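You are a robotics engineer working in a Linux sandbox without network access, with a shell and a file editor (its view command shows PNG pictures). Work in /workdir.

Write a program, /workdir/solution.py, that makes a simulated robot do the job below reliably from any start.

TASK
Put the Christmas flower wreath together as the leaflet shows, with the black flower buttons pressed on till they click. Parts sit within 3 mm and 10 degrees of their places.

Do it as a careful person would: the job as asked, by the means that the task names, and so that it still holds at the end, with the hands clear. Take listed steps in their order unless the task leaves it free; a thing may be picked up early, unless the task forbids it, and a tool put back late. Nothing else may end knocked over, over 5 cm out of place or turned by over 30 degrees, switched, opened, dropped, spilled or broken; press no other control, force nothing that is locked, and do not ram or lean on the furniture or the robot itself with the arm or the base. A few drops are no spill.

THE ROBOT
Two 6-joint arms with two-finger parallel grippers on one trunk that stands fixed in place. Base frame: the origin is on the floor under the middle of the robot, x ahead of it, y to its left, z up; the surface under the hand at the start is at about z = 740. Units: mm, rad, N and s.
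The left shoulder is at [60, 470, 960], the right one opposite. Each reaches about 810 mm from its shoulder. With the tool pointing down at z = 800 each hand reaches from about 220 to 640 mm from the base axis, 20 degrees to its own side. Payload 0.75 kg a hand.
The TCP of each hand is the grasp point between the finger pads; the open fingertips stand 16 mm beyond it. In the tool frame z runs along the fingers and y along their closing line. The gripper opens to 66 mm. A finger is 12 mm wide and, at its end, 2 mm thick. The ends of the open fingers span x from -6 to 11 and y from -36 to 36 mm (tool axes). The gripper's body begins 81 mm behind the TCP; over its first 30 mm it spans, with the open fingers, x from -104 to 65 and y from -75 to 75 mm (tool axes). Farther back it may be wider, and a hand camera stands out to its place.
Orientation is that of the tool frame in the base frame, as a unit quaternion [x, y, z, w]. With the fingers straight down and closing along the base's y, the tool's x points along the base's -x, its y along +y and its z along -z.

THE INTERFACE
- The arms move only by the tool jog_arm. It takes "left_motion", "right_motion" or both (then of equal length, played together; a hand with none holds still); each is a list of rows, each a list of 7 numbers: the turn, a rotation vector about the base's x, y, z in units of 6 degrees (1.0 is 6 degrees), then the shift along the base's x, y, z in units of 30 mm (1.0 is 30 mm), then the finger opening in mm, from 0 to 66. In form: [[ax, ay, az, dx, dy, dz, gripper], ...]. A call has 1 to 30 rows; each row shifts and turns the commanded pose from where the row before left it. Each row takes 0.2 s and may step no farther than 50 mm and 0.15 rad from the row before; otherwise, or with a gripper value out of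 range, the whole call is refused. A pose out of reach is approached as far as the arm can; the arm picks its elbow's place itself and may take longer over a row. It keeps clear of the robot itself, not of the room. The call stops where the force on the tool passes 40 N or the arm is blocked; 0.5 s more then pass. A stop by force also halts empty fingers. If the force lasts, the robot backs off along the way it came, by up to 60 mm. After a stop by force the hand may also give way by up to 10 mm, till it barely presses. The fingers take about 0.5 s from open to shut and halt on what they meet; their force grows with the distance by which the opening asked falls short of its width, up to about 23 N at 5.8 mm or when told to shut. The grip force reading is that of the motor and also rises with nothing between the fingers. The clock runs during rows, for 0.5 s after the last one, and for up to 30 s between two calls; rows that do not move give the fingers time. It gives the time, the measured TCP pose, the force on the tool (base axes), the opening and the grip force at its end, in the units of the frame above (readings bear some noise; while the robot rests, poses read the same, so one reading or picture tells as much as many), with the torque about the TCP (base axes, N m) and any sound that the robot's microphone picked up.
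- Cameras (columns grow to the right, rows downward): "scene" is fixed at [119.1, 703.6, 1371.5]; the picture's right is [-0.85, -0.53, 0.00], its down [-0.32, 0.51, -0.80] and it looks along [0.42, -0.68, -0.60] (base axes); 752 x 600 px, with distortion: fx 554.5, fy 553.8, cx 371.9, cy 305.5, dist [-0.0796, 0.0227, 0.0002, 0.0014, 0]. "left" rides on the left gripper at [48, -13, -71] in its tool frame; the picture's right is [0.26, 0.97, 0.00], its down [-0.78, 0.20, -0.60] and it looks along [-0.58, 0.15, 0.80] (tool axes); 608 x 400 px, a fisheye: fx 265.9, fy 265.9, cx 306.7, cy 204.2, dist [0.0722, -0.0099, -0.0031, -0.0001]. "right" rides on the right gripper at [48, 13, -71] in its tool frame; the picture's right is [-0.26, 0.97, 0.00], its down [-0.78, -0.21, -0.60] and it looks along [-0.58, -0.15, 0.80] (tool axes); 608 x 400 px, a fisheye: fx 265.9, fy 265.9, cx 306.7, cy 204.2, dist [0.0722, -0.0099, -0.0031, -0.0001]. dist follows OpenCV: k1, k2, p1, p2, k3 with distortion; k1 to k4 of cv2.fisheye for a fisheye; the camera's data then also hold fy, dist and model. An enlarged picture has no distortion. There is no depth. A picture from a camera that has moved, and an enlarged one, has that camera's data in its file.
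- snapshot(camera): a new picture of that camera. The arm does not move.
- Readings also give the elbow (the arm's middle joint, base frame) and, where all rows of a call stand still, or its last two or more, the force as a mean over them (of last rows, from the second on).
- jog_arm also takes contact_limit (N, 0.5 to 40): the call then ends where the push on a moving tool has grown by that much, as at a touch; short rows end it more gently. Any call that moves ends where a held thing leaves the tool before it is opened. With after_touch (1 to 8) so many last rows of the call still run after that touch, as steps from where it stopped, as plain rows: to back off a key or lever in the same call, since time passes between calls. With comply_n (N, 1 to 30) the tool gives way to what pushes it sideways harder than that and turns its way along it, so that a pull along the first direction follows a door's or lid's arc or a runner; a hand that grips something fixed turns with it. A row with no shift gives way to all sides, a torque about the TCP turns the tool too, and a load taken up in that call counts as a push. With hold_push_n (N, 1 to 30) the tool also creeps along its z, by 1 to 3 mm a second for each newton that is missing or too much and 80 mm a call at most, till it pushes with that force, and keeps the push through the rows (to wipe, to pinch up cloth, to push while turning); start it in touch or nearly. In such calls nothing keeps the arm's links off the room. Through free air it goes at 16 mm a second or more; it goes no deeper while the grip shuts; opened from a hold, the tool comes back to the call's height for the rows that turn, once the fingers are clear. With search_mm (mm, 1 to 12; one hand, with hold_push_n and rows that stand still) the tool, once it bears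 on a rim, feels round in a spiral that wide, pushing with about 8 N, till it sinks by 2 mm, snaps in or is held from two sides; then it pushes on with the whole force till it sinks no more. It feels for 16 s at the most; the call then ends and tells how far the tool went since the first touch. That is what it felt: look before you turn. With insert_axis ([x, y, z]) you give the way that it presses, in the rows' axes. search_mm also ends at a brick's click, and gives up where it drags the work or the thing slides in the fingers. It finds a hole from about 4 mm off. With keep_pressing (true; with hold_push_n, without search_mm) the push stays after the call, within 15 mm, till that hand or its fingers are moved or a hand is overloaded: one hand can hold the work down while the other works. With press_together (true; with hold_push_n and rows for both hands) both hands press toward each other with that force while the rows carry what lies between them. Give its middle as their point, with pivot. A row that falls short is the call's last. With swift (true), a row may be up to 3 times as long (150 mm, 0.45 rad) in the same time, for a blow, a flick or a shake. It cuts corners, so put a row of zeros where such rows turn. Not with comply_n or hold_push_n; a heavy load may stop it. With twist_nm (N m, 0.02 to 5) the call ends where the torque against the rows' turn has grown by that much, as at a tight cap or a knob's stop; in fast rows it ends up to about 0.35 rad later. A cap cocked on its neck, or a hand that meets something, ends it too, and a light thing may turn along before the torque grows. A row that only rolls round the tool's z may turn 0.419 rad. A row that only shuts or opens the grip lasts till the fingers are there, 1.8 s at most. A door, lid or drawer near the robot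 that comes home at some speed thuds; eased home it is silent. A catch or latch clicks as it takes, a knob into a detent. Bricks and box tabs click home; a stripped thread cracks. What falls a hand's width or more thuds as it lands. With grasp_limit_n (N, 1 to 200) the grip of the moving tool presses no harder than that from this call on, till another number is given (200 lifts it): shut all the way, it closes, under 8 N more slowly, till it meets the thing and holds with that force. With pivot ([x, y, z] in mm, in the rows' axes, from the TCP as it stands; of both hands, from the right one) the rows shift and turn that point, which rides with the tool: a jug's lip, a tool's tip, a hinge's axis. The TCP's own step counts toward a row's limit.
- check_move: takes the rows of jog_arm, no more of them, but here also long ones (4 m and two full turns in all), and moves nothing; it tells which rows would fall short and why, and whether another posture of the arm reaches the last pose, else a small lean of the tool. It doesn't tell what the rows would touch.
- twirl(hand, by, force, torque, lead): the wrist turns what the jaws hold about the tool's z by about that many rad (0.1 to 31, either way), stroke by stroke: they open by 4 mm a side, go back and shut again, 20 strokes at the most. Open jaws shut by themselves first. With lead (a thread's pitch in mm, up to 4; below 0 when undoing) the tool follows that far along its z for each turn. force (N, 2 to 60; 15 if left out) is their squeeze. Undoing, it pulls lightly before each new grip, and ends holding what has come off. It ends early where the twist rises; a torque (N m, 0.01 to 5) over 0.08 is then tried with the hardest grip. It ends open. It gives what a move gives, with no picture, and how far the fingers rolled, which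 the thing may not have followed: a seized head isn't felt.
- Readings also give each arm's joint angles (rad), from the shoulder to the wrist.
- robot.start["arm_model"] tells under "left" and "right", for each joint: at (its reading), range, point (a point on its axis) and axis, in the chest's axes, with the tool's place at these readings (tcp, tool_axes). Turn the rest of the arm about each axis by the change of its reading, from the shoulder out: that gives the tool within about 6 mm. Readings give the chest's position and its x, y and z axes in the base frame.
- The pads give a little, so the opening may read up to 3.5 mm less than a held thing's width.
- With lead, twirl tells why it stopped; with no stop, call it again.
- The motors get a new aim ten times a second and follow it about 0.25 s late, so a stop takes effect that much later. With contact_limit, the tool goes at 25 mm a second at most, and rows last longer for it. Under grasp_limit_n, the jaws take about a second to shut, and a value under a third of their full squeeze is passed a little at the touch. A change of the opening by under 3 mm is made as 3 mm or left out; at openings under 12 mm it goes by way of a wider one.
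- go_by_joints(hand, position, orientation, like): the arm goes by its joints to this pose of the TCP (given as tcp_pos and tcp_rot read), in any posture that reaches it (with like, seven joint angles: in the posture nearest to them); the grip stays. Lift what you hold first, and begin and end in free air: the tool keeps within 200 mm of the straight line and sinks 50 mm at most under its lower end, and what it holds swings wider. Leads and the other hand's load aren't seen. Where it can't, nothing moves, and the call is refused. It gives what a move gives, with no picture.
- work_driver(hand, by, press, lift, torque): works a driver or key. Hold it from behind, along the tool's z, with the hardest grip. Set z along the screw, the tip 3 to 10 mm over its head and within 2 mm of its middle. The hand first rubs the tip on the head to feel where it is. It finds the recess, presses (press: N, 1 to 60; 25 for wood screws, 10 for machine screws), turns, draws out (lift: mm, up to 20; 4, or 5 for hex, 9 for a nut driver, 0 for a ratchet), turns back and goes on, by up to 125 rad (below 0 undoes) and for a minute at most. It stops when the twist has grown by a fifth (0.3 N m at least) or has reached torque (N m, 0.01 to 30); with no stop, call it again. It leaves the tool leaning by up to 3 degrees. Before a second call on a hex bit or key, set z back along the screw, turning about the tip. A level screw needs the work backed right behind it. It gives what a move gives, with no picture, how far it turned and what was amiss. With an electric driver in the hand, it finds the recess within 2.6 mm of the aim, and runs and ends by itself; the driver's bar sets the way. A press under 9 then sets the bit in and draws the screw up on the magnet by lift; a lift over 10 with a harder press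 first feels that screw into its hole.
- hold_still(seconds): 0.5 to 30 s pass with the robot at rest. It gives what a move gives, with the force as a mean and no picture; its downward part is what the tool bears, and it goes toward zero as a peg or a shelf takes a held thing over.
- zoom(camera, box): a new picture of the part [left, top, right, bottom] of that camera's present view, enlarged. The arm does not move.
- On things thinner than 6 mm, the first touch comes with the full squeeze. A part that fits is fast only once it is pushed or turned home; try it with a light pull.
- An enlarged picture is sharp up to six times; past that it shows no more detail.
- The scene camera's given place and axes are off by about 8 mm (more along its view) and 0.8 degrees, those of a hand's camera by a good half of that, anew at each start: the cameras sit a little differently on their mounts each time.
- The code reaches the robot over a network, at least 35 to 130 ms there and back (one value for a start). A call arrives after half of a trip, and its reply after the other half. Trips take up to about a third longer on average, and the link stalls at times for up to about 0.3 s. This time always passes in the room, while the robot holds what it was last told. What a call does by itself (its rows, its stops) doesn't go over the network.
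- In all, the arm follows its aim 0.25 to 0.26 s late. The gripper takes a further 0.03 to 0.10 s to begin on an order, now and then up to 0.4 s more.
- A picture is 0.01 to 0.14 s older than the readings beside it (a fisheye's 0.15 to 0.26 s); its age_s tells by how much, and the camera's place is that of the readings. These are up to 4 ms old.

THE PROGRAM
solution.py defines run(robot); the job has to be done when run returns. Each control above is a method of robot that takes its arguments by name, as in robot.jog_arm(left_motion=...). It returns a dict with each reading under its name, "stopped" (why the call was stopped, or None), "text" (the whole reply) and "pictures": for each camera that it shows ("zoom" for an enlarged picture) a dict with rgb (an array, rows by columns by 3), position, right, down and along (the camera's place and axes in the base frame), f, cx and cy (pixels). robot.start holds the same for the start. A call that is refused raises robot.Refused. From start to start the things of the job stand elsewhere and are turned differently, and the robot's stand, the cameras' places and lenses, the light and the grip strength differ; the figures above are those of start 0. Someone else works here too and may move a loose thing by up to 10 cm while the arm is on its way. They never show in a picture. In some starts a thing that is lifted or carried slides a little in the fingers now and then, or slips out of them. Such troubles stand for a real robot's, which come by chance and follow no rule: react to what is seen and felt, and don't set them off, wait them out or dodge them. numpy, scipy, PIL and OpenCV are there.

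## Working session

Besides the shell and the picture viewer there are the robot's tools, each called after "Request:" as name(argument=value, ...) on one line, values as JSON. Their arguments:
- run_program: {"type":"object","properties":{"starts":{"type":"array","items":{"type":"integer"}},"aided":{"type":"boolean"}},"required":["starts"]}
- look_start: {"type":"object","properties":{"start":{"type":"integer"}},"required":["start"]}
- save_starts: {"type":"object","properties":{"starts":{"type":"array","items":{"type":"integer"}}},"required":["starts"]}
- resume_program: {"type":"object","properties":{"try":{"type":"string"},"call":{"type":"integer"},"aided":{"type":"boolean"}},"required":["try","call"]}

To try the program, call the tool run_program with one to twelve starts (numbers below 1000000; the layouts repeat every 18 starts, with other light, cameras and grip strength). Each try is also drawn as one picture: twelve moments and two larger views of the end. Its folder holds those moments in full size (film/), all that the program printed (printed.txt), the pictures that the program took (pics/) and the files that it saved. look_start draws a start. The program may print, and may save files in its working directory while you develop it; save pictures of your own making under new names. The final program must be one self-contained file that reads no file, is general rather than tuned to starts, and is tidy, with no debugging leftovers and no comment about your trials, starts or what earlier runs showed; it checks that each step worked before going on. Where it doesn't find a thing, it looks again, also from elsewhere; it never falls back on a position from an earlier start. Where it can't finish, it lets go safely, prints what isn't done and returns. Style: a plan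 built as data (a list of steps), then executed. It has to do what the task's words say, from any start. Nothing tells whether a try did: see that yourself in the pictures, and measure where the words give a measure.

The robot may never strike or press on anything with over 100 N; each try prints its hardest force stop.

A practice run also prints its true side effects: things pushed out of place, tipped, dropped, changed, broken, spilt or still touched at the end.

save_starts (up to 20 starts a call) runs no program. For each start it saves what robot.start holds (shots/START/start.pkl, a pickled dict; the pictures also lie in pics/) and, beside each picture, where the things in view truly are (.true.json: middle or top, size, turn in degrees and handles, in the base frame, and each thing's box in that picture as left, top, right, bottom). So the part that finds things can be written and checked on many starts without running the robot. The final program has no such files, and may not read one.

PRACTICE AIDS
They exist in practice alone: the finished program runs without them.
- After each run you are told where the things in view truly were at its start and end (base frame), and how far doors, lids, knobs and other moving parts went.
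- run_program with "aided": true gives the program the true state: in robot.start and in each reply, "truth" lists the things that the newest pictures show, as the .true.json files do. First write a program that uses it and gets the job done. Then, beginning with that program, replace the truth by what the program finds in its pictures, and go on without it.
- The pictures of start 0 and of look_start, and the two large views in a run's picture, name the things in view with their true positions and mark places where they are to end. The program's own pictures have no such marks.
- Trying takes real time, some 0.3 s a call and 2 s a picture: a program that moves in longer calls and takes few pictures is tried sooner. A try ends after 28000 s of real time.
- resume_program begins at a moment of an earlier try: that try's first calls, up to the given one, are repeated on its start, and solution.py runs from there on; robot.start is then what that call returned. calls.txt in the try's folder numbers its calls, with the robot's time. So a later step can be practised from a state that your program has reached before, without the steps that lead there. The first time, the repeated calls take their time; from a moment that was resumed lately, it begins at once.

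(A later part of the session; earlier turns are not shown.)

View /workdir/runs/001_start0/pics/001_zoom.png

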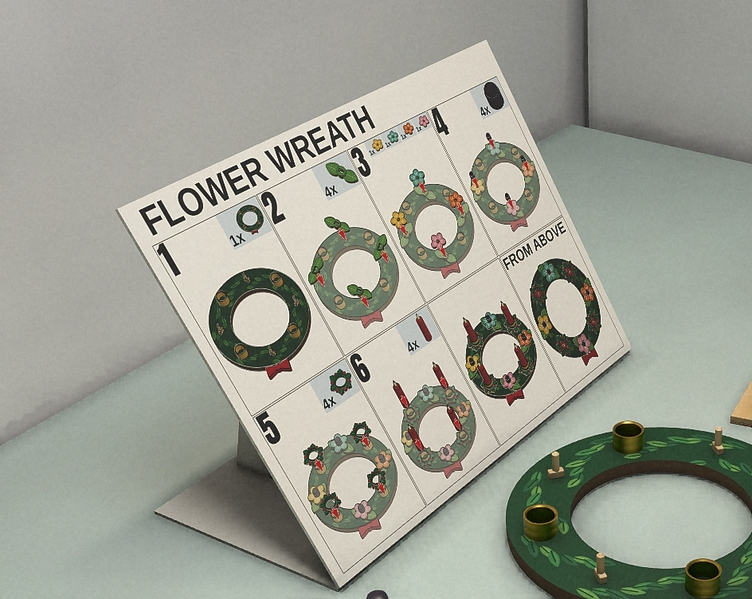

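View /workdir/runs/001_start0/pics/003_zoom.png

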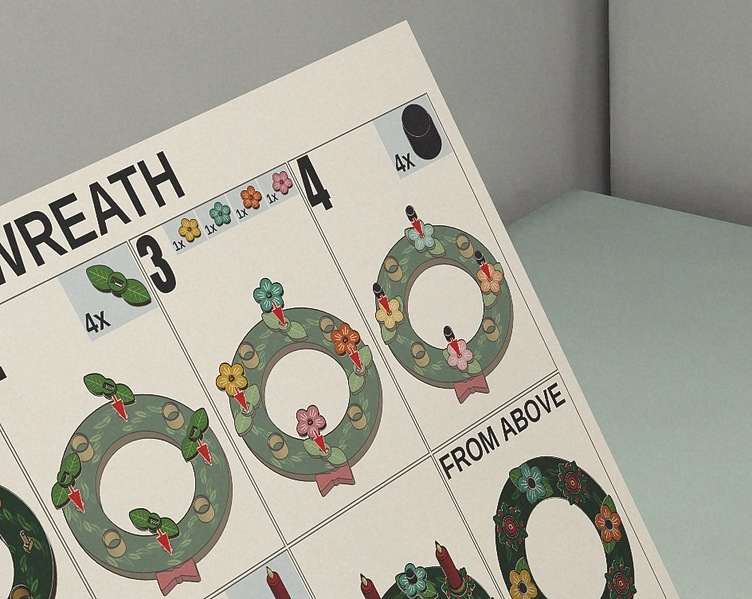

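View /workdir/runs/001_start0/pics/005_zoom.png

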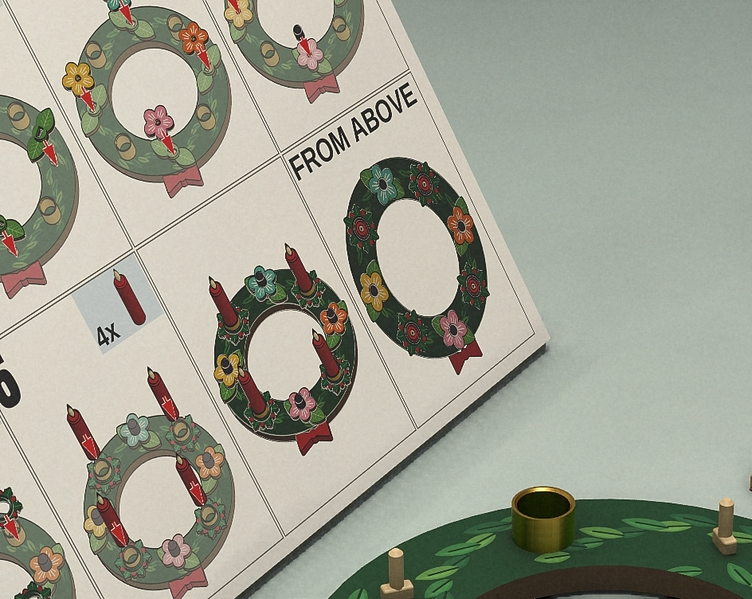

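View /workdir/runs/001_start0/pics/006_zoom.png

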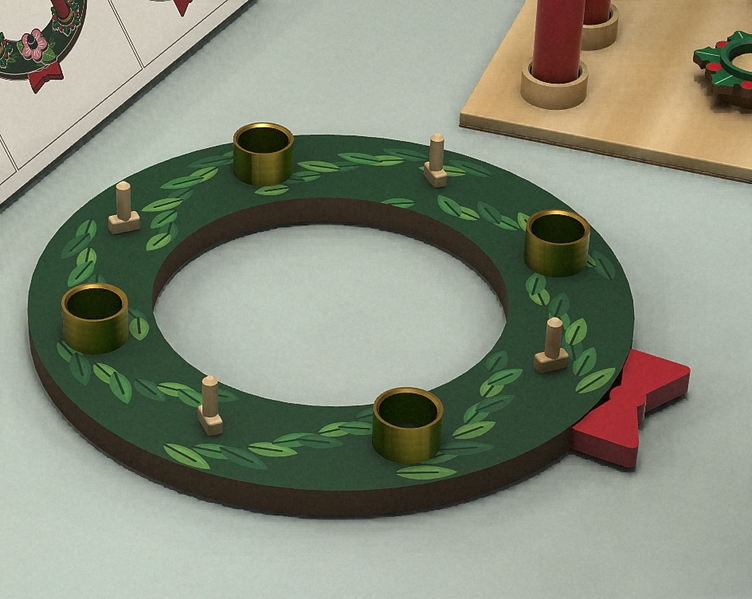

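View /workdir/runs/001_start0/pics/007_zoom.png

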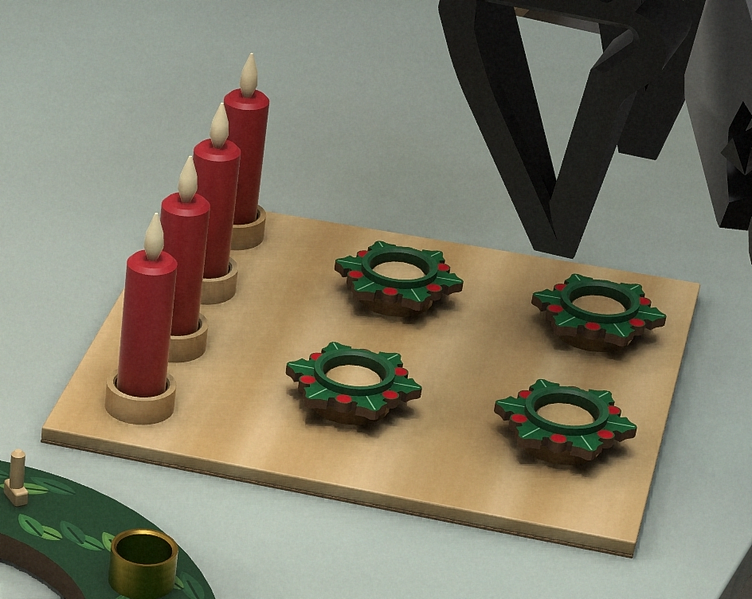

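View /workdir/runs/001_start0/pics/008_zoom.png

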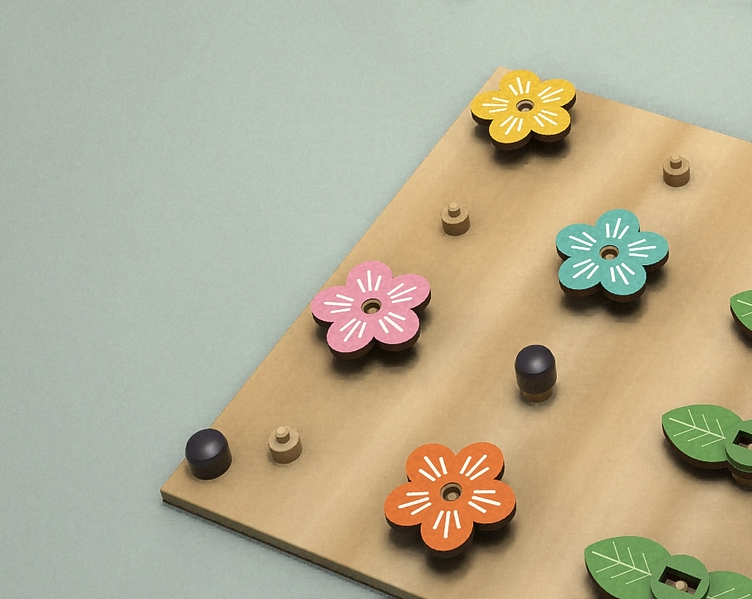

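View /workdir/runs/001_start0/pics/009_zoom.png

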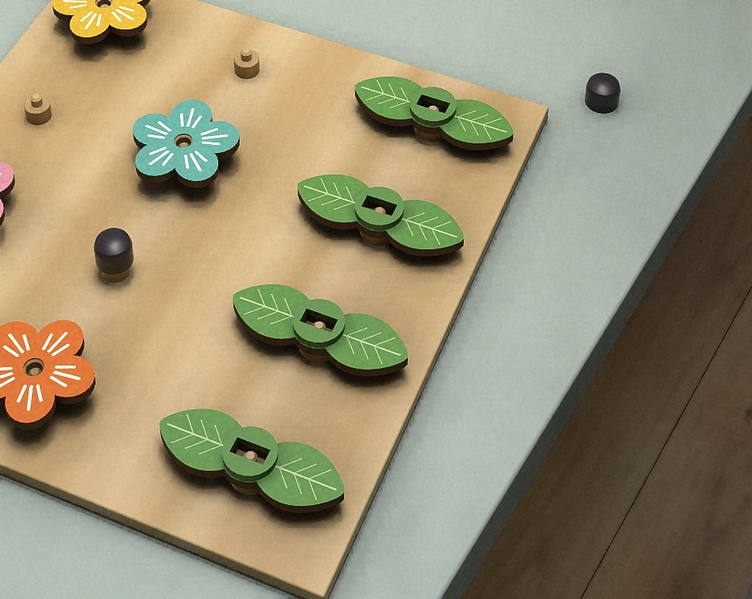

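View /workdir/runs/001_start0/film.png

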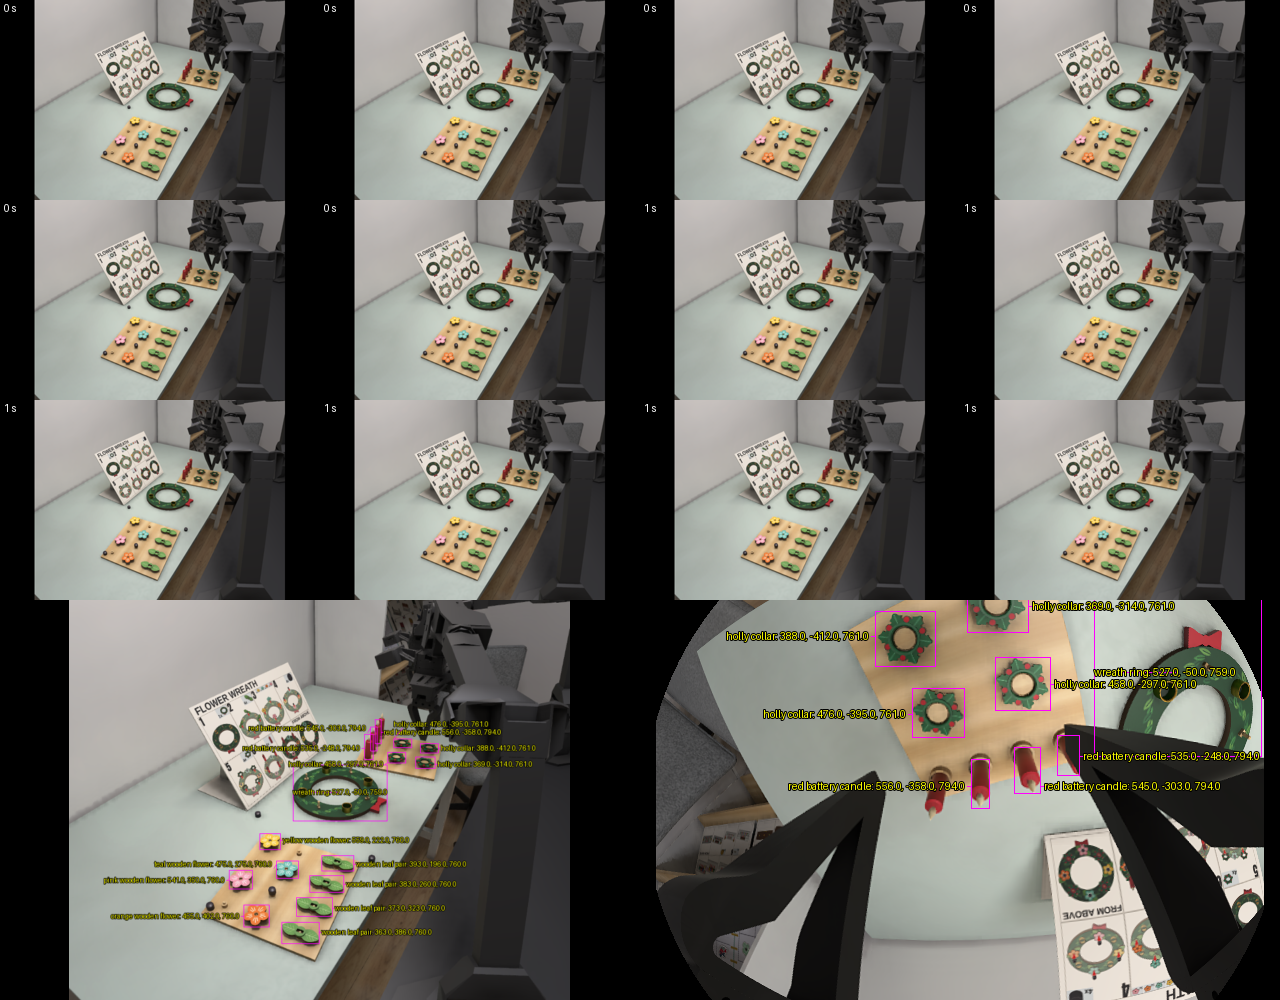

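```bash
cd /workdir; ls shots/1 shots/1/pics; cat > /tmp/m.py <<'EOF'
import pickle, numpy as np, cv2, json
for g in range(3):
    ims=[]
    for s in range(g*6,g*6+6):
        d=pickle.load(open(f'shots/{s}/start.pkl','rb'))
        im=d['pictures']['scene']['rgb'][:,:,::-1].copy()
        cv2.putText(im,str(s),(10,30),0,1,(0,0,255),2)
        ims.append(im)
    m=np.vstack([np.hstack(ims[:3]),np.hstack(ims[3:])])
    cv2.imwrite(f'pics/m{g}.png',m)
for s in range(18):
    d=pickle.load(open(f'shots/{s}/start.pkl','rb'))
    p=d['pictures']['scene']
    print(s,d['left_tcp_pos'],d['right_tcp_pos'],d['chest position'],p['position'],p['along'],p['f'])
    th={}
    for c in ['scene','left','right']:
        for t in json.load(open(f'shots/{s}/pics/000_{c}.true.json'))['things']:
            th[(t['name'],tuple(t['centre']))]=t
    print('   ',[(k[0].split()[0][:6],[int(x) for x in k[1]],int(t['yaw'])) for k,t in sorted(th.items())])
EOF
python3 /tmp/m.py
```

```text
shots/1:
pics
start.pkl

shots/1/pics:
000_left.json
000_left.png
000_left.true.json
000_right.json
000_right.png
000_right.true.json
000_scene.json
000_scene.png
000_scene.true.json
0 [288.1, 36.6, 1053.2] [435.1, -341.6, 993.2] [-0.1, 0.1, 960.0] [ 119.1  703.6 1371.5] [ 0.4206 -0.6774 -0.6036] 554.5
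    [('holly', [369, -314, 761], 131), ('holly', [388, -412, 761], 131), ('holly', [458, -297, 761], 131), ('holly', [476, -395, 761], 131), ('orange', [455, 402, 760], 124), ('pink', [541, 350, 760], 99), ('red', [535, -248, 794], 101), ('red', [545, -303, 794], 101), ('red', [556, -358, 794], 101), ('teal', [475, 275, 760], 149), ('wooden', [363, 386, 760], -171), ('wooden', [373, 323, 760], -171), ('wooden', [383, 260, 760], -171), ('wooden', [393, 196, 760], -171), ('wreath', [527, -50, 759], -88), ('yellow', [559, 222, 760], 174)]
1 [347.2, 68.2, 986.1] [359.2, -266.0, 992.0] [0.2, -0.0, 960.0] [ 162.4  722.6 1474.3] [ 0.3094 -0.6481 -0.6959] 503.5
    [('holly', [355, -251, 761], 133), ('holly', [379, -349, 761], 133), ('holly', [443, -230, 761], 133), ('holly', [466, -328, 761], 133), ('orange', [398, 453, 760], 119), ('pink', [480, 395, 760], 94), ('red', [517, -177, 794], 103), ('red', [531, -232, 794], 103), ('red', [544, -286, 794], 103), ('teal', [408, 325, 760], 144), ('wooden', [305, 444, 760], -176), ('wooden', [310, 380, 760], -176), ('wooden', [315, 317, 760], -176), ('wooden', [320, 253, 760], -176), ('wreath', [434, 46, 759], -87), ('yellow', [488, 266, 760], 169)]
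2 [288.1, 33.4, 1041.7] [379.3, -291.7, 992.4] [0.1, 0.0, 960.1] [ 212.3  722.6 1534.2] [ 0.2493 -0.6199 -0.744 ] 494.1
    [('holly', [332, -340, 761], 119), ('holly', [335, -240, 761], 119), ('holly', [422, -342, 761], 119), ('holly', [425, -242, 761], 119), ('orange', [448, 400, 760], 115), ('pink', [525, 337, 760], 90), ('red', [508, -322, 794], 89), ('red', [509, -266, 794], 89), ('red', [510, -210, 794], 89), ('teal', [448, 272, 760], 140), ('wooden', [355, 207, 760], -180), ('wooden', [355, 271, 760], -180), ('wooden', [355, 335, 760], -180), ('wooden', [355, 399, 760], -180), ('wreath', [488, -1, 759], -93), ('yellow', [523, 207, 760], 165)]
3 [326.9, 137.2, 1037.5] [318.7, -155.6, 1070.9] [-0.0, 0.1, 960.0] [ 146.4  231.9 1774.8] [ 0.3213 -0.1669 -0.9321] 606.9
    [('holly', [359, -216, 761], 137), ('holly', [388, -312, 761], 137), ('holly', [445, -190, 761], 137), ('holly', [474, -286, 761], 137), ('orange', [440, 474, 760], 117), ('pink', [519, 412, 760], 92), ('red', [517, -133, 794], 107), ('red', [533, -187, 794], 107), ('red', [549, -240, 794], 107), ('teal', [444, 345, 760], 142), ('wooden', [347, 469, 760], -178), ('wooden', [349, 405, 760], -178), ('wooden', [351, 341, 760], -178), ('wooden', [353, 277, 760], -178), ('wreath', [518, 57, 759], 86), ('yellow', [521, 283, 760], 167)]
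4 [351.0, 44.4, 988.0] [375.9, -321.1, 1023.3] [-0.0, 0.1, 959.9] [ 220.5  750.1 1450.4] [ 0.2478 -0.6991 -0.6707] 514.0
    [('holly', [345, -340, 761], 120), ('holly', [345, -240, 761], 120), ('holly', [435, -340, 761], 120), ('holly', [435, -240, 761], 120), ('orange', [439, 446, 760], 116), ('pink', [517, 383, 760], 91), ('red', [520, -318, 794], 90), ('red', [520, -262, 794], 90), ('red', [520, -206, 794], 90), ('teal', [441, 317, 760], 141), ('wooden', [346, 442, 760], -179), ('wooden', [347, 378, 760], -179), ('wooden', [348, 314, 760], -179), ('wooden', [349, 250, 760], -179), ('wreath', [475, 12, 759], 15), ('yellow', [517, 254, 760], 166)]
5 [342.6, 88.2, 980.3] [347.1, -233.2, 1061.7] [0.1, 0.0, 960.1] [ 234.1  847.5 1475. ] [ 0.2542 -0.6738 -0.6938] 500.2
    [('holly', [329, -155, 761], 124), ('holly', [336, -255, 761], 124), ('holly', [419, -149, 761], 124), ('holly', [426, -249, 761], 124), ('orange', [423, 552, 760], 113), ('pink', [497, 486, 760], 88), ('red', [501, -110, 794], 94), ('red', [505, -165, 794], 94), ('red', [509, -221, 794], 94), ('teal', [418, 424, 760], 138), ('wooden', [323, 362, 760], 178), ('wooden', [325, 426, 760], 178), ('wooden', [327, 490, 760], 178), ('wooden', [329, 554, 760], 178), ('wreath', [427, 84, 759], 178), ('yellow', [491, 357, 760], 163)]
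6 [331.0, 126.6, 1009.6] [315.0, -160.6, 1041.5] [0.0, 0.0, 960.1] [ 200.4  347.9 1808.2] [ 0.1915 -0.2452 -0.9504] 488.3
    [('holly', [359, -231, 761], 118), ('holly', [363, -131, 761], 118), ('holly', [449, -235, 761], 118), ('holly', [453, -135, 761], 118), ('orange', [411, 514, 760], 114), ('pink', [487, 448, 760], 89), ('red', [535, -217, 794], 88), ('red', [537, -161, 794], 88), ('red', [540, -105, 794], 88), ('teal', [408, 385, 760], 139), ('wooden', [315, 322, 760], 179), ('wooden', [316, 386, 760], 179), ('wooden', [317, 450, 760], 179), ('wooden', [318, 514, 760], 179), ('wreath', [441, 91, 759], -88), ('yellow', [483, 319, 760], 164)]
7 [342.1, 92.2, 982.2] [311.8, -168.7, 1061.0] [-0.0, -0.2, 960.0] [ 103.2  736.2 1421.8] [ 0.3773 -0.6691 -0.6402] 539.7
    [('holly', [391, -186, 761], 120), ('holly', [392, -286, 761], 120), ('holly', [481, -185, 761], 120), ('holly', [482, -285, 761], 120), ('orange', [505, 477, 760], 113), ('pink', [579, 411, 760], 88), ('red', [566, -206, 794], 90), ('red', [566, -150, 794], 90), ('red', [567, -262, 794], 90), ('teal', [500, 349, 760], 138), ('wooden', [405, 287, 760], 178), ('wooden', [407, 351, 760], 178), ('wooden', [409, 415, 760], 178), ('wooden', [412, 479, 760], 178), ('wreath', [479, 58, 759], 16), ('yellow', [573, 282, 760], 163)]
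8 [347.2, 69.0, 991.8] [312.8, -166.1, 1062.1] [-0.0, 0.0, 960.0] [ 216.  -758.7 1252.3] [ 0.3208  0.8178 -0.4778] 663.3
    [('holly', [378, -203, 761], 122), ('holly', [382, -302, 761], 122), ('holly', [468, -199, 761], 122), ('holly', [472, -299, 761], 122), ('orange', [495, 461, 760], 111), ('pink', [567, 392, 760], 86), ('red', [552, -161, 794], 92), ('red', [554, -217, 794], 92), ('red', [556, -273, 794], 92), ('teal', [485, 333, 760], 136), ('wooden', [388, 276, 760], 176), ('wooden', [392, 339, 760], 176), ('wooden', [397, 403, 760], 176), ('wooden', [402, 467, 760], 176), ('wreath', [497, 39, 759], -77), ('yellow', [556, 263, 760], 161)]
9 [351.0, 40.9, 978.2] [370.0, -328.8, 981.1] [0.0, -0.0, 959.9] [ 277.3  737.9 1426.3] [ 0.2548 -0.7242 -0.6408] 526.4
    [('holly', [381, -389, 761], 117), ('holly', [386, -290, 761], 117), ('holly', [471, -393, 761], 117), ('holly', [475, -294, 761], 117), ('orange', [460, 393, 760], 122), ('pink', [543, 339, 760], 97), ('red', [557, -375, 794], 87), ('red', [559, -319, 794], 87), ('red', [562, -263, 794], 87), ('teal', [474, 266, 760], 147), ('wooden', [367, 381, 760], -173), ('wooden', [374, 318, 760], -173), ('wooden', [382, 254, 760], -173), ('wooden', [389, 191, 760], -173), ('wreath', [528, -56, 759], -83), ('yellow', [556, 210, 760], 172)]
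10 [334.2, 116.9, 1026.5] [325.6, -139.5, 1014.8] [-0.0, 0.0, 960.0] [ 256.2  797.9 1509.1] [ 0.2293 -0.6528 -0.722 ] 501.2
    [('holly', [325, -244, 761], 118), ('holly', [329, -144, 761], 118), ('holly', [415, -248, 761], 118), ('holly', [419, -148, 761], 118), ('orange', [443, 527, 760], 115), ('pink', [520, 464, 760], 90), ('red', [501, -230, 794], 88), ('red', [503, -174, 794], 88), ('red', [506, -118, 794], 88), ('teal', [443, 399, 760], 140), ('wooden', [350, 334, 760], -180), ('wooden', [350, 398, 760], -180), ('wooden', [350, 462, 760], -180), ('wooden', [350, 526, 760], -180), ('wreath', [512, 94, 759], -12), ('yellow', [518, 334, 760], 165)]
11 [330.1, 129.5, 1055.0] [318.2, -155.5, 1028.9] [0.1, -0.0, 960.0] [  91.3  847.2 1415.6] [ 0.402  -0.6365 -0.6582] 597.7
    [('holly', [358, -238, 761], 119), ('holly', [359, -138, 761], 119), ('holly', [448, -239, 761], 119), ('holly', [449, -139, 761], 119), ('orange', [416, 546, 760], 120), ('pink', [498, 489, 760], 95), ('red', [533, -218, 794], 89), ('red', [534, -162, 794], 89), ('red', [534, -106, 794], 89), ('teal', [427, 418, 760], 145), ('wooden', [324, 537, 760], -175), ('wooden', [329, 473, 760], -175), ('wooden', [334, 409, 760], -175), ('wooden', [340, 345, 760], -175), ('wreath', [438, 83, 759], -92), ('yellow', [508, 360, 760], 170)]
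12 [287.9, 40.1, 1080.1] [440.4, -338.8, 1026.3] [0.0, 0.0, 960.0] [ -38.  -710.9 1819.7] [ 0.4034  0.4728 -0.7834] 747.8
    [('holly', [373, -304, 761], 127), ('holly', [384, -403, 761], 127), ('holly', [462, -294, 761], 127), ('holly', [474, -393, 761], 127), ('orange', [525, 365, 760], 110), ('pink', [595, 295, 760], 85), ('red', [543, -250, 794], 97), ('red', [549, -306, 794], 97), ('red', [556, -361, 794], 97), ('teal', [512, 238, 760], 135), ('wooden', [414, 182, 760], 175), ('wooden', [420, 245, 760], 175), ('wooden', [426, 309, 760], 175), ('wooden', [432, 373, 760], 175), ('wreath', [540, -39, 759], 84), ('yellow', [581, 166, 760], 160)]
13 [352.7, 31.1, 986.3] [335.0, -345.6, 1083.4] [-0.0, -0.0, 960.1] [-809.3 1359.8 2154.9] [ 0.5249 -0.6171 -0.5862] 747.8
    [('holly', [305, -392, 761], 119), ('holly', [306, -292, 761], 119), ('holly', [395, -393, 761], 119), ('holly', [396, -293, 761], 119), ('orange', [407, 367, 760], 109), ('pink', [477, 295, 760], 84), ('red', [481, -372, 794], 89), ('red', [481, -316, 794], 89), ('red', [482, -260, 794], 89), ('teal', [393, 239, 760], 134), ('wooden', [295, 184, 760], 174), ('wooden', [301, 247, 760], 174), ('wooden', [308, 311, 760], 174), ('wooden', [314, 375, 760], 174), ('wreath', [426, -63, 759], -93), ('yellow', [462, 167, 760], 159)]
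14 [278.2, 83.4, 1072.2] [447.2, -324.7, 1032.4] [0.1, -0.0, 960.0] [ 267.2  842.1 1415.4] [ 0.1982 -0.7466 -0.6351] 530.5
    [('holly', [308, -278, 761], 117), ('holly', [313, -178, 761], 117), ('holly', [398, -282, 761], 117), ('holly', [403, -182, 761], 117), ('orange', [434, 489, 760], 116), ('pink', [512, 427, 760], 91), ('red', [484, -264, 794], 87), ('red', [487, -208, 794], 87), ('red', [489, -152, 794], 87), ('teal', [436, 361, 760], 141), ('wooden', [341, 486, 760], -179), ('wooden', [342, 422, 760], -179), ('wooden', [344, 358, 760], -179), ('wooden', [345, 294, 760], -179), ('wreath', [513, 59, 759], 178), ('yellow', [513, 298, 760], 166)]
15 [341.4, 93.1, 975.9] [322.6, -146.2, 1026.1] [0.0, 0.0, 960.0] [ 230.8  348.  1788.5] [ 0.175  -0.2743 -0.9456] 487.7
    [('holly', [340, -221, 761], 109), ('holly', [358, -123, 761], 109), ('holly', [428, -238, 761], 109), ('holly', [447, -140, 761], 109), ('orange', [451, 522, 760], 117), ('pink', [530, 461, 760], 92), ('red', [516, -232, 794], 79), ('red', [526, -177, 794], 79), ('red', [537, -122, 794], 79), ('teal', [456, 394, 760], 142), ('wooden', [358, 517, 760], -178), ('wooden', [361, 453, 760], -178), ('wooden', [363, 389, 760], -178), ('wooden', [365, 325, 760], -178), ('wreath', [438, 117, 759], -177), ('yellow', [534, 332, 760], 167)]
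16 [274.7, 93.5, 1068.5] [338.0, -246.7, 1062.0] [-0.0, -0.0, 960.1] [ 264.  -556.5 1602. ] [ 0.2107  0.5279 -0.8228] 657.2
    [('holly', [371, -191, 761], 121), ('holly', [373, -291, 761], 121), ('holly', [461, -190, 761], 121), ('holly', [463, -290, 761], 121), ('orange', [493, 478, 760], 115), ('pink', [570, 414, 760], 90), ('red', [545, -154, 794], 91), ('red', [546, -210, 794], 91), ('red', [547, -266, 794], 91), ('teal', [493, 349, 760], 140), ('wooden', [400, 284, 760], -180), ('wooden', [400, 348, 760], -180), ('wooden', [400, 412, 760], -180), ('wooden', [400, 476, 760], -180), ('wreath', [459, 77, 759], 84), ('yellow', [568, 285, 760], 165)]
17 [332.9, 120.9, 998.5] [320.7, -150.1, 1043.3] [-0.2, -0.0, 960.0] [ 209.5 1093.6 1677.2] [ 0.1837 -0.734  -0.6538] 693.0
    [('holly', [303, -192, 761], 127), ('holly', [315, -291, 761], 127), ('holly', [393, -181, 761], 127), ('holly', [405, -280, 761], 127), ('orange', [393, 477, 760], 115), ('pink', [470, 414, 760], 90), ('red', [473, -137, 794], 97), ('red', [480, -192, 794], 97), ('red', [486, -248, 794], 97), ('teal', [393, 349, 760], 140), ('wooden', [300, 284, 760], -180), ('wooden', [300, 348, 760], -180), ('wooden', [300, 412, 760], -180), ('wooden', [300, 476, 760], -180), ('wreath', [392, 81, 759], -169), ('yellow', [468, 284, 760], 165)]
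```

View /workdir/pics/m0.png

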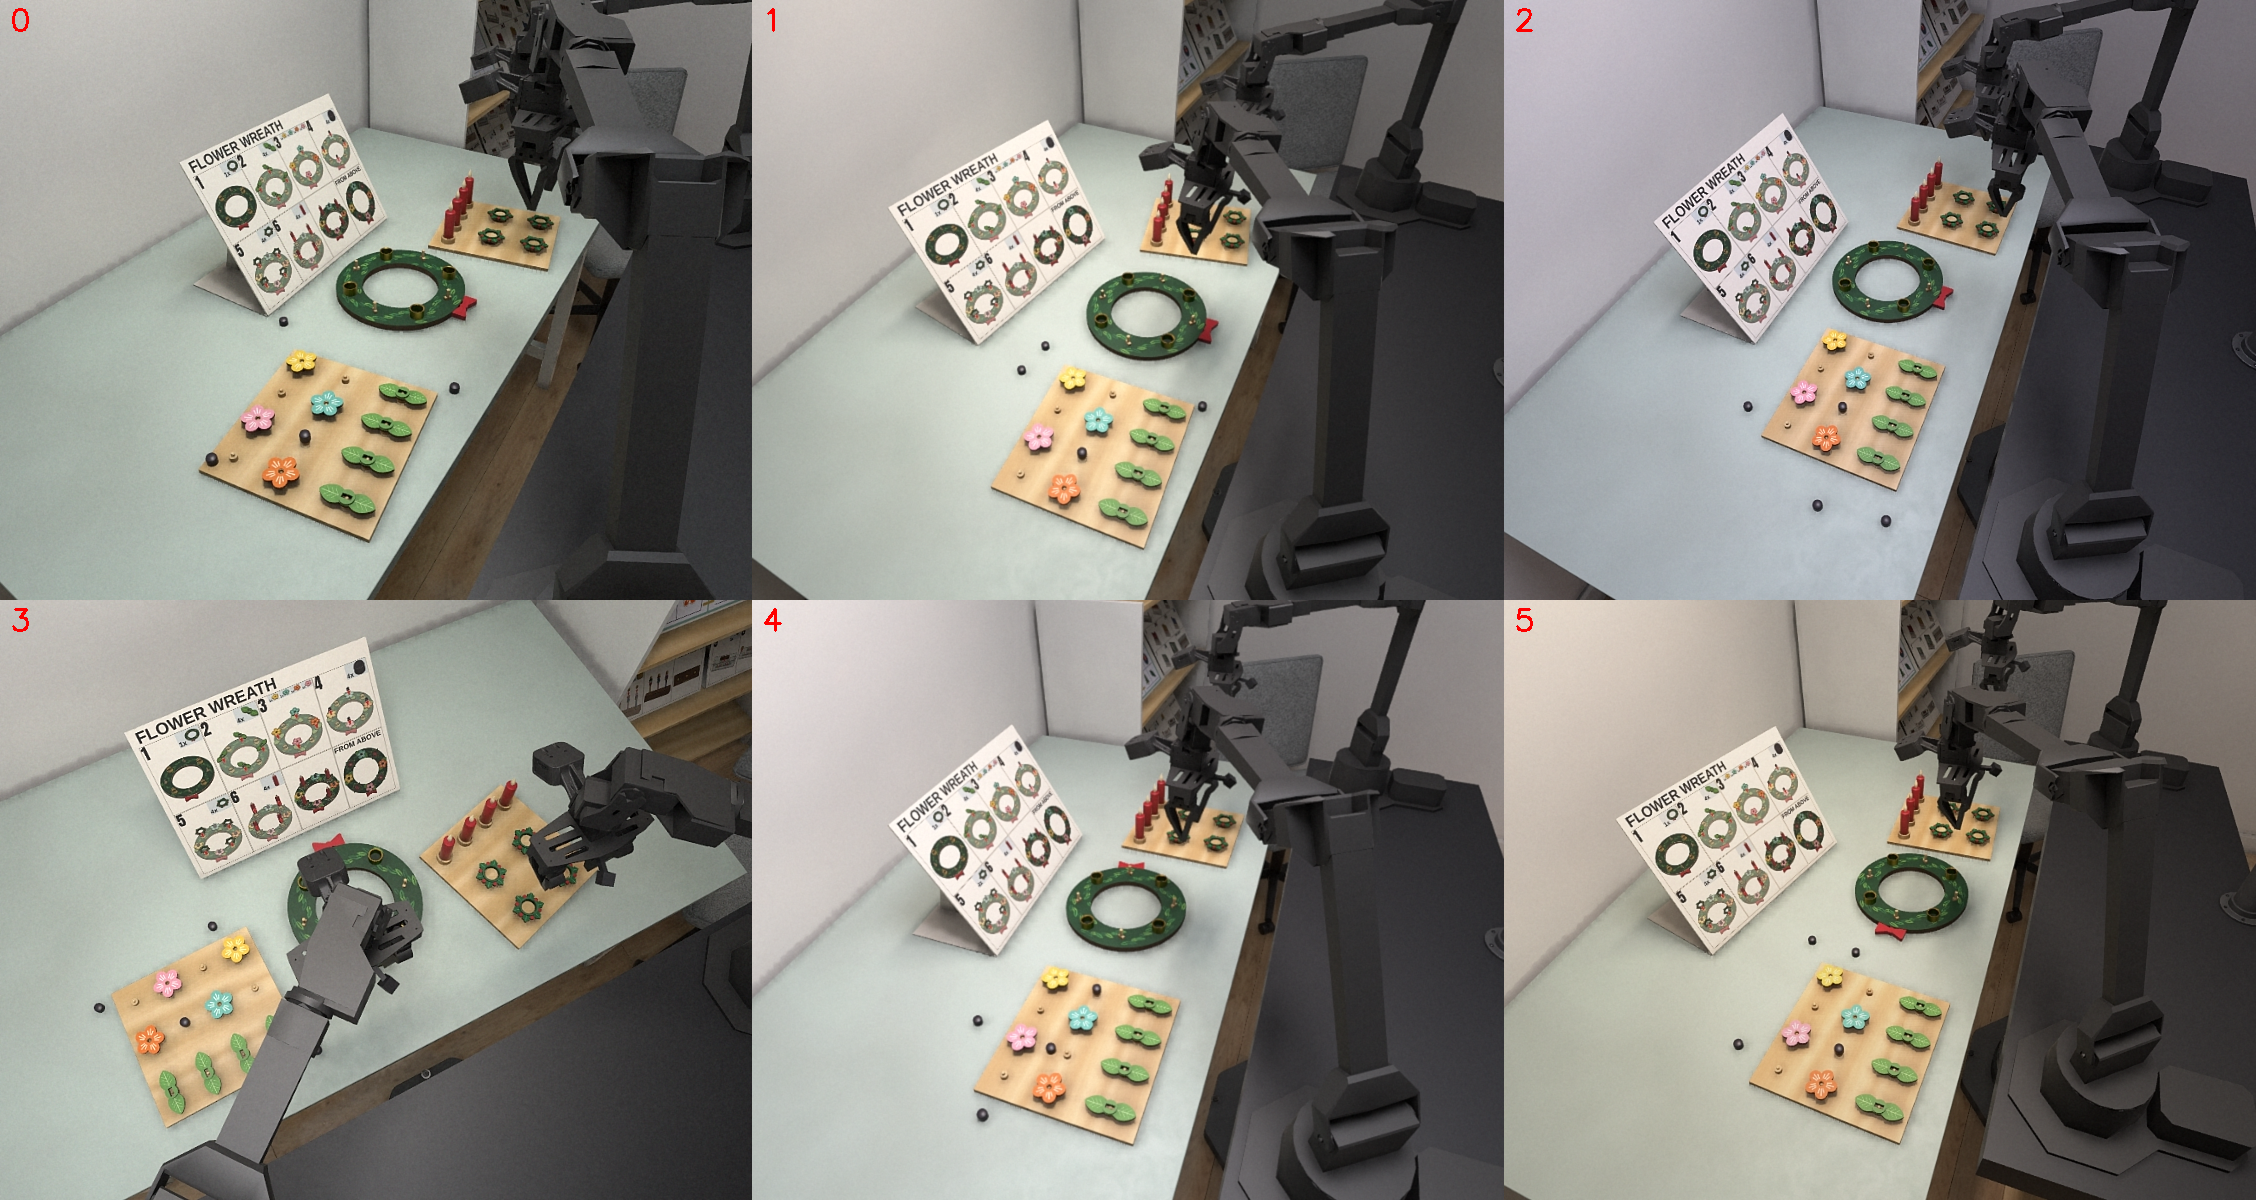

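View /workdir/pics/m1.png

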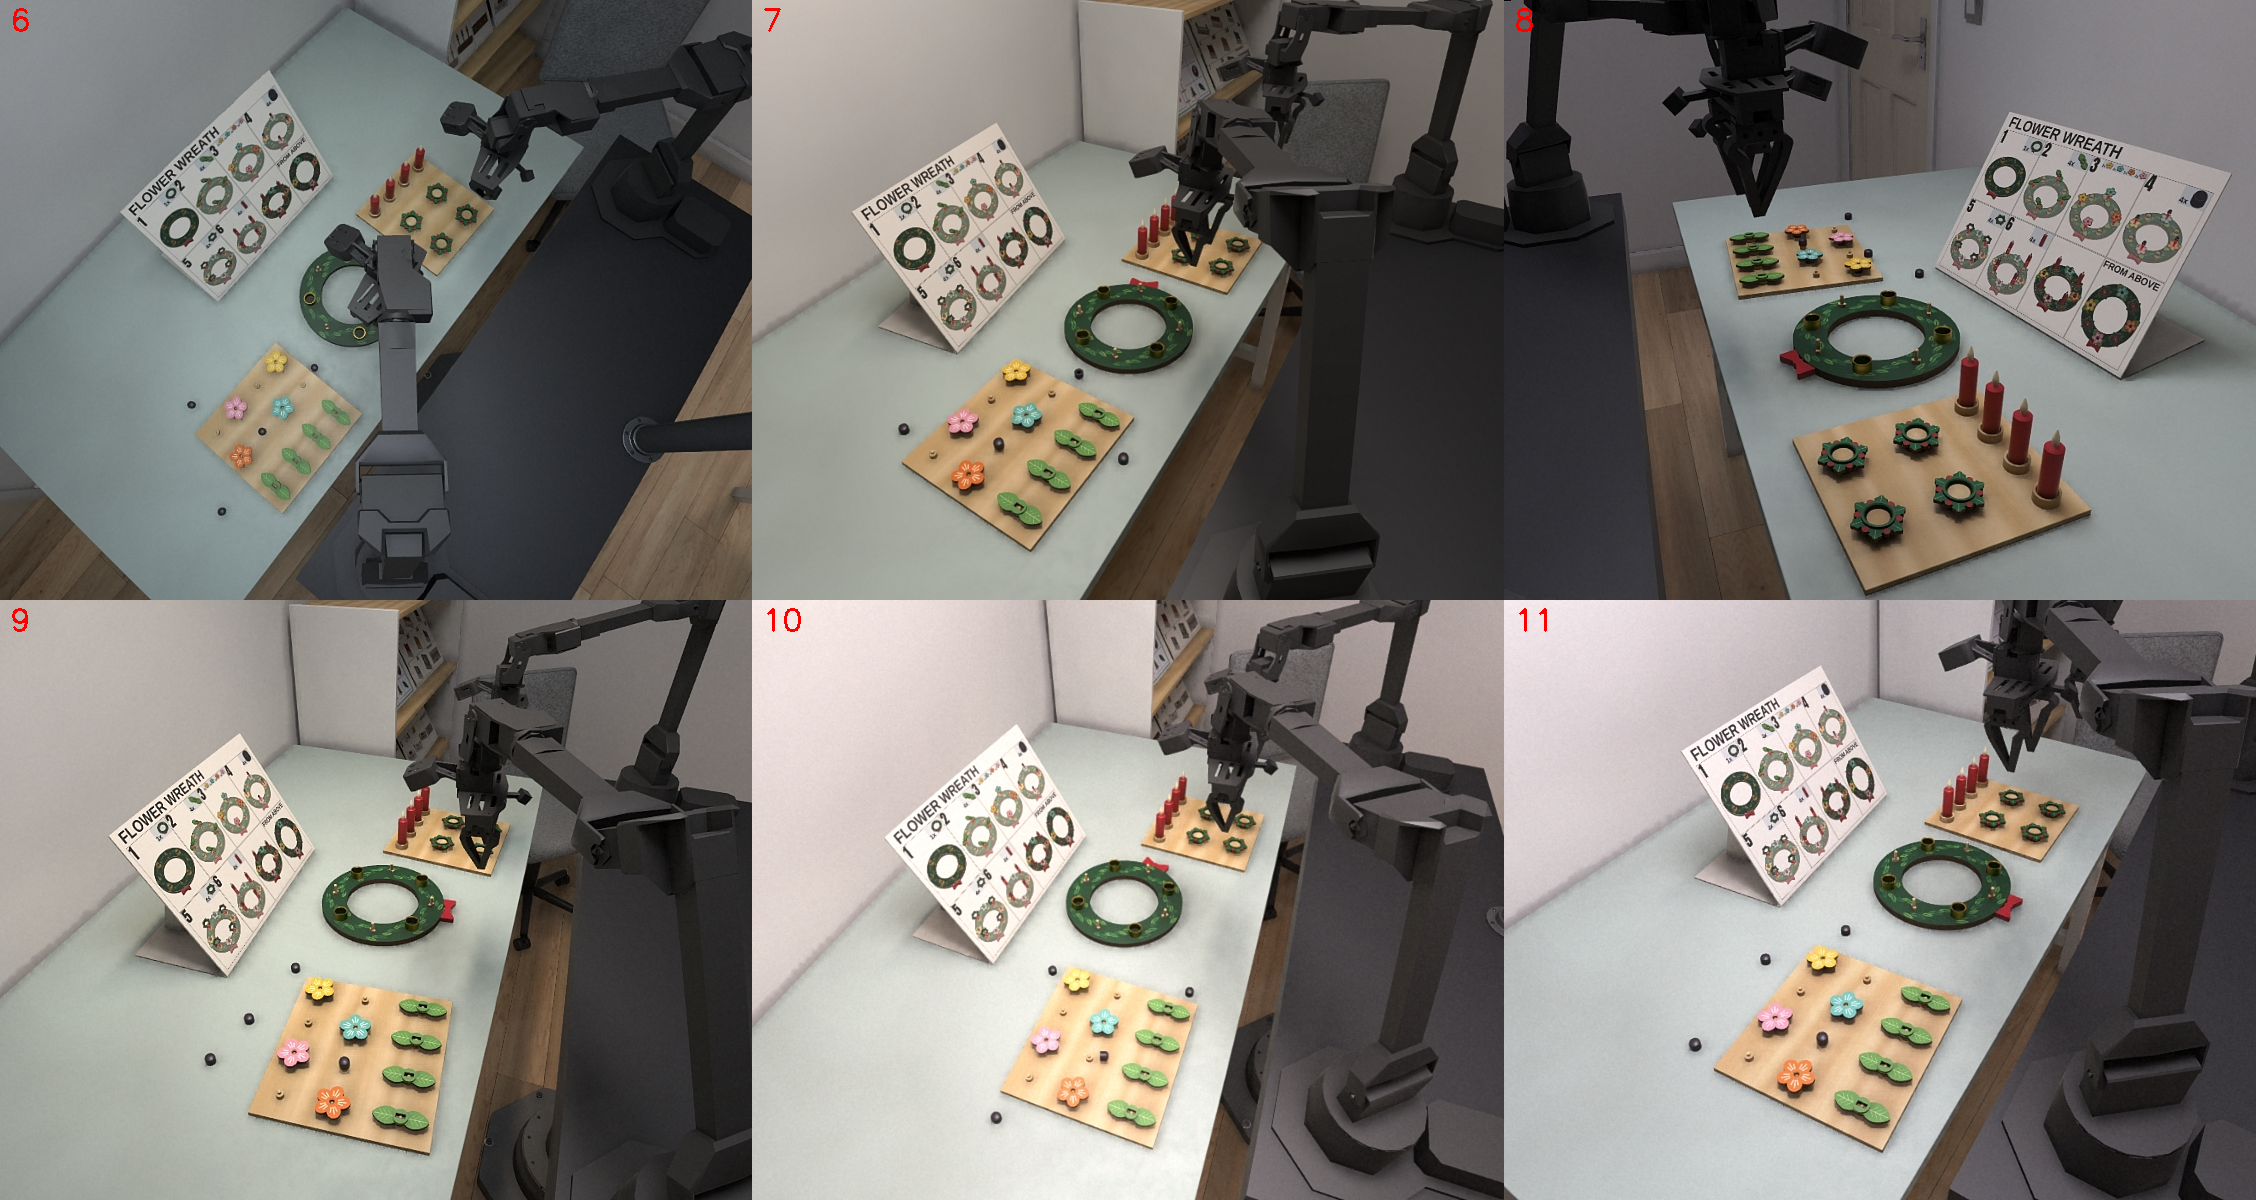

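View /workdir/pics/m2.png

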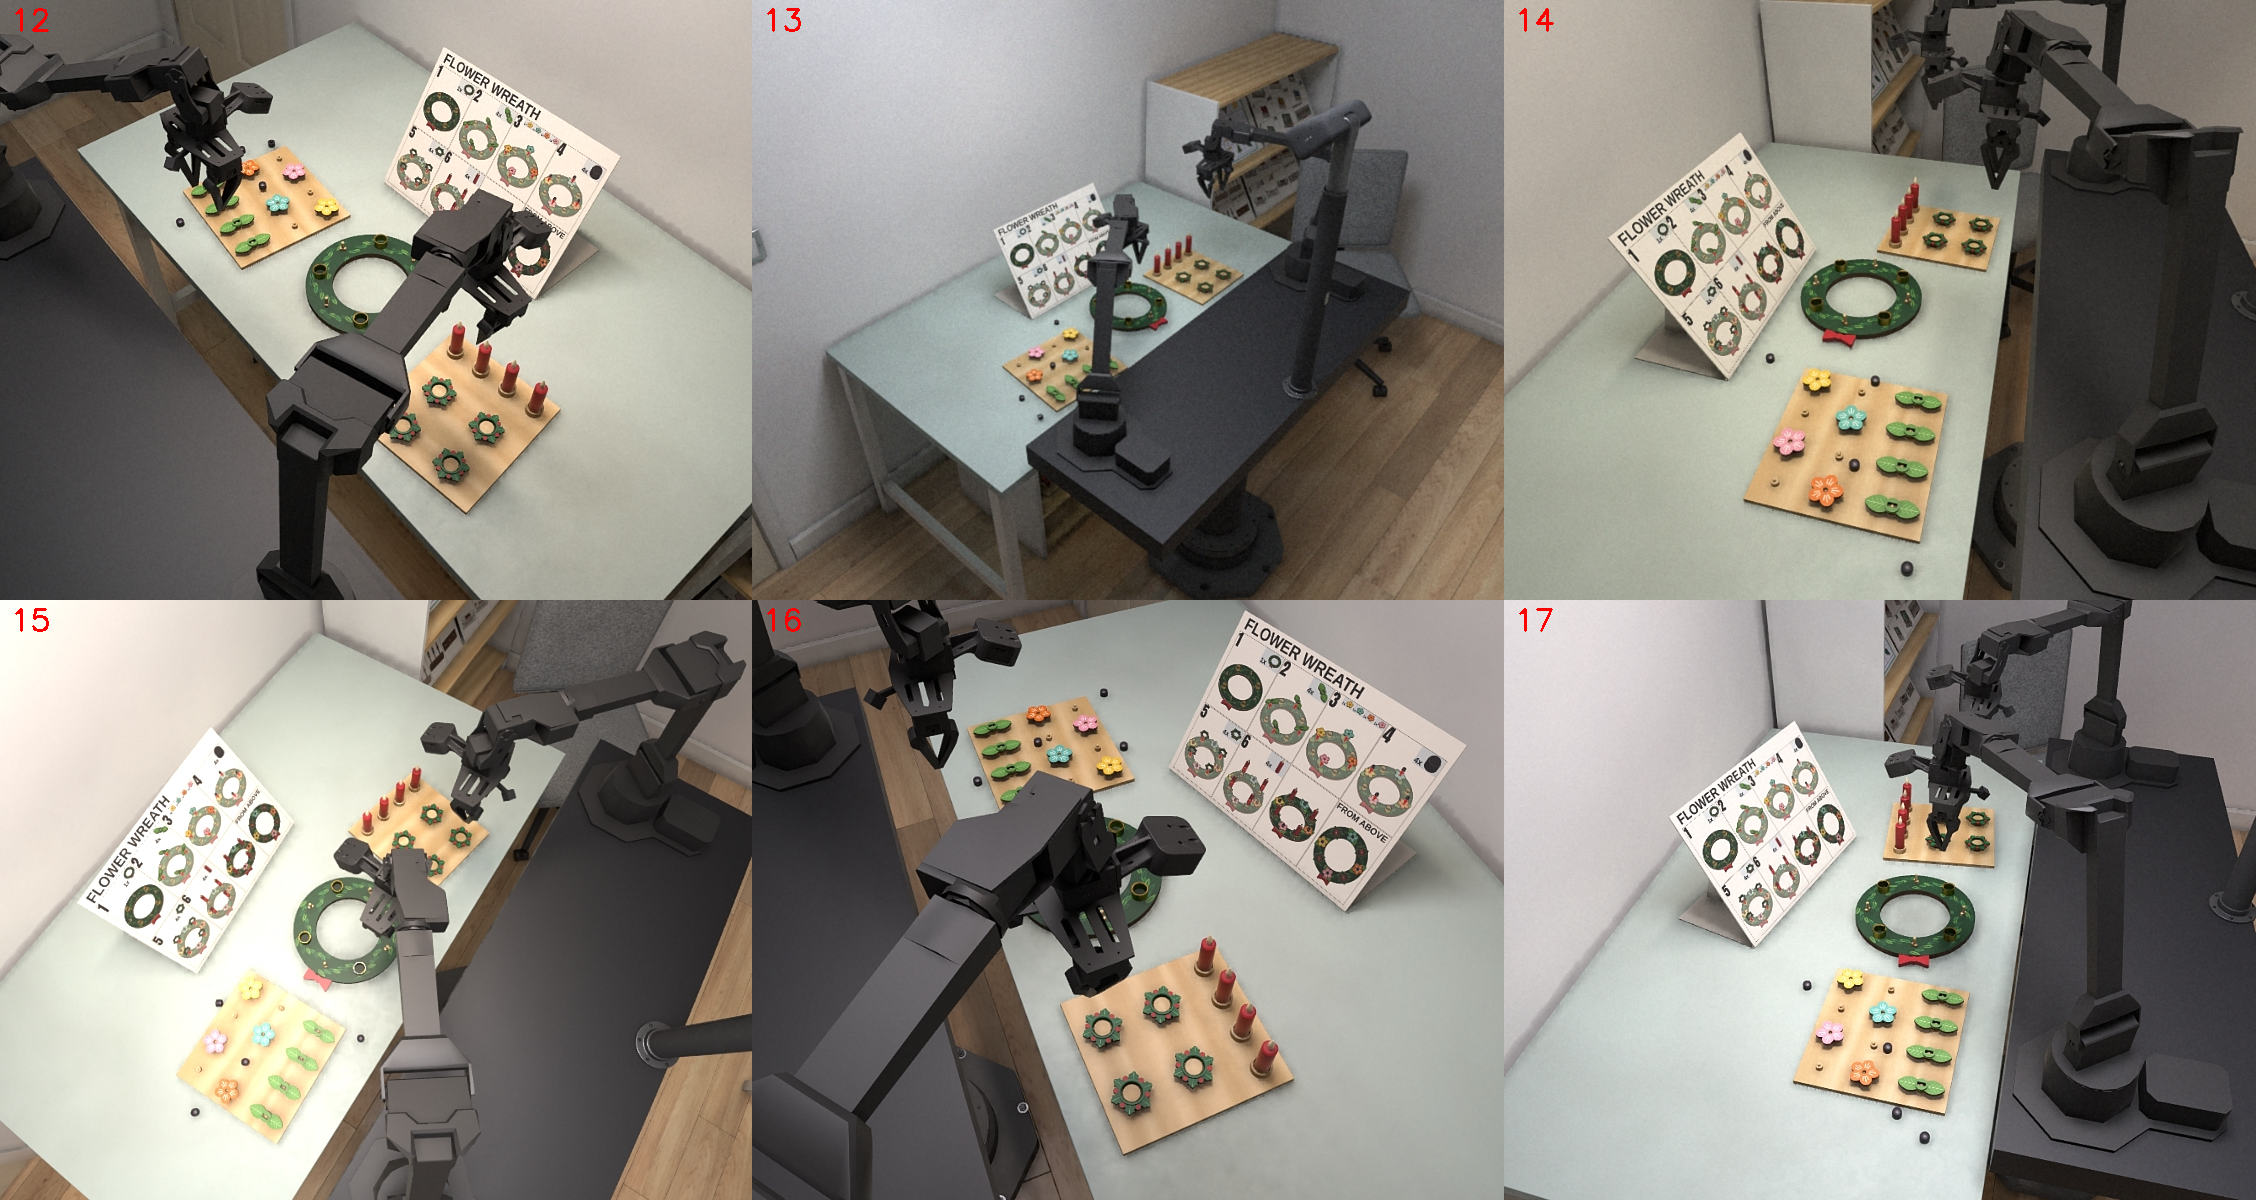

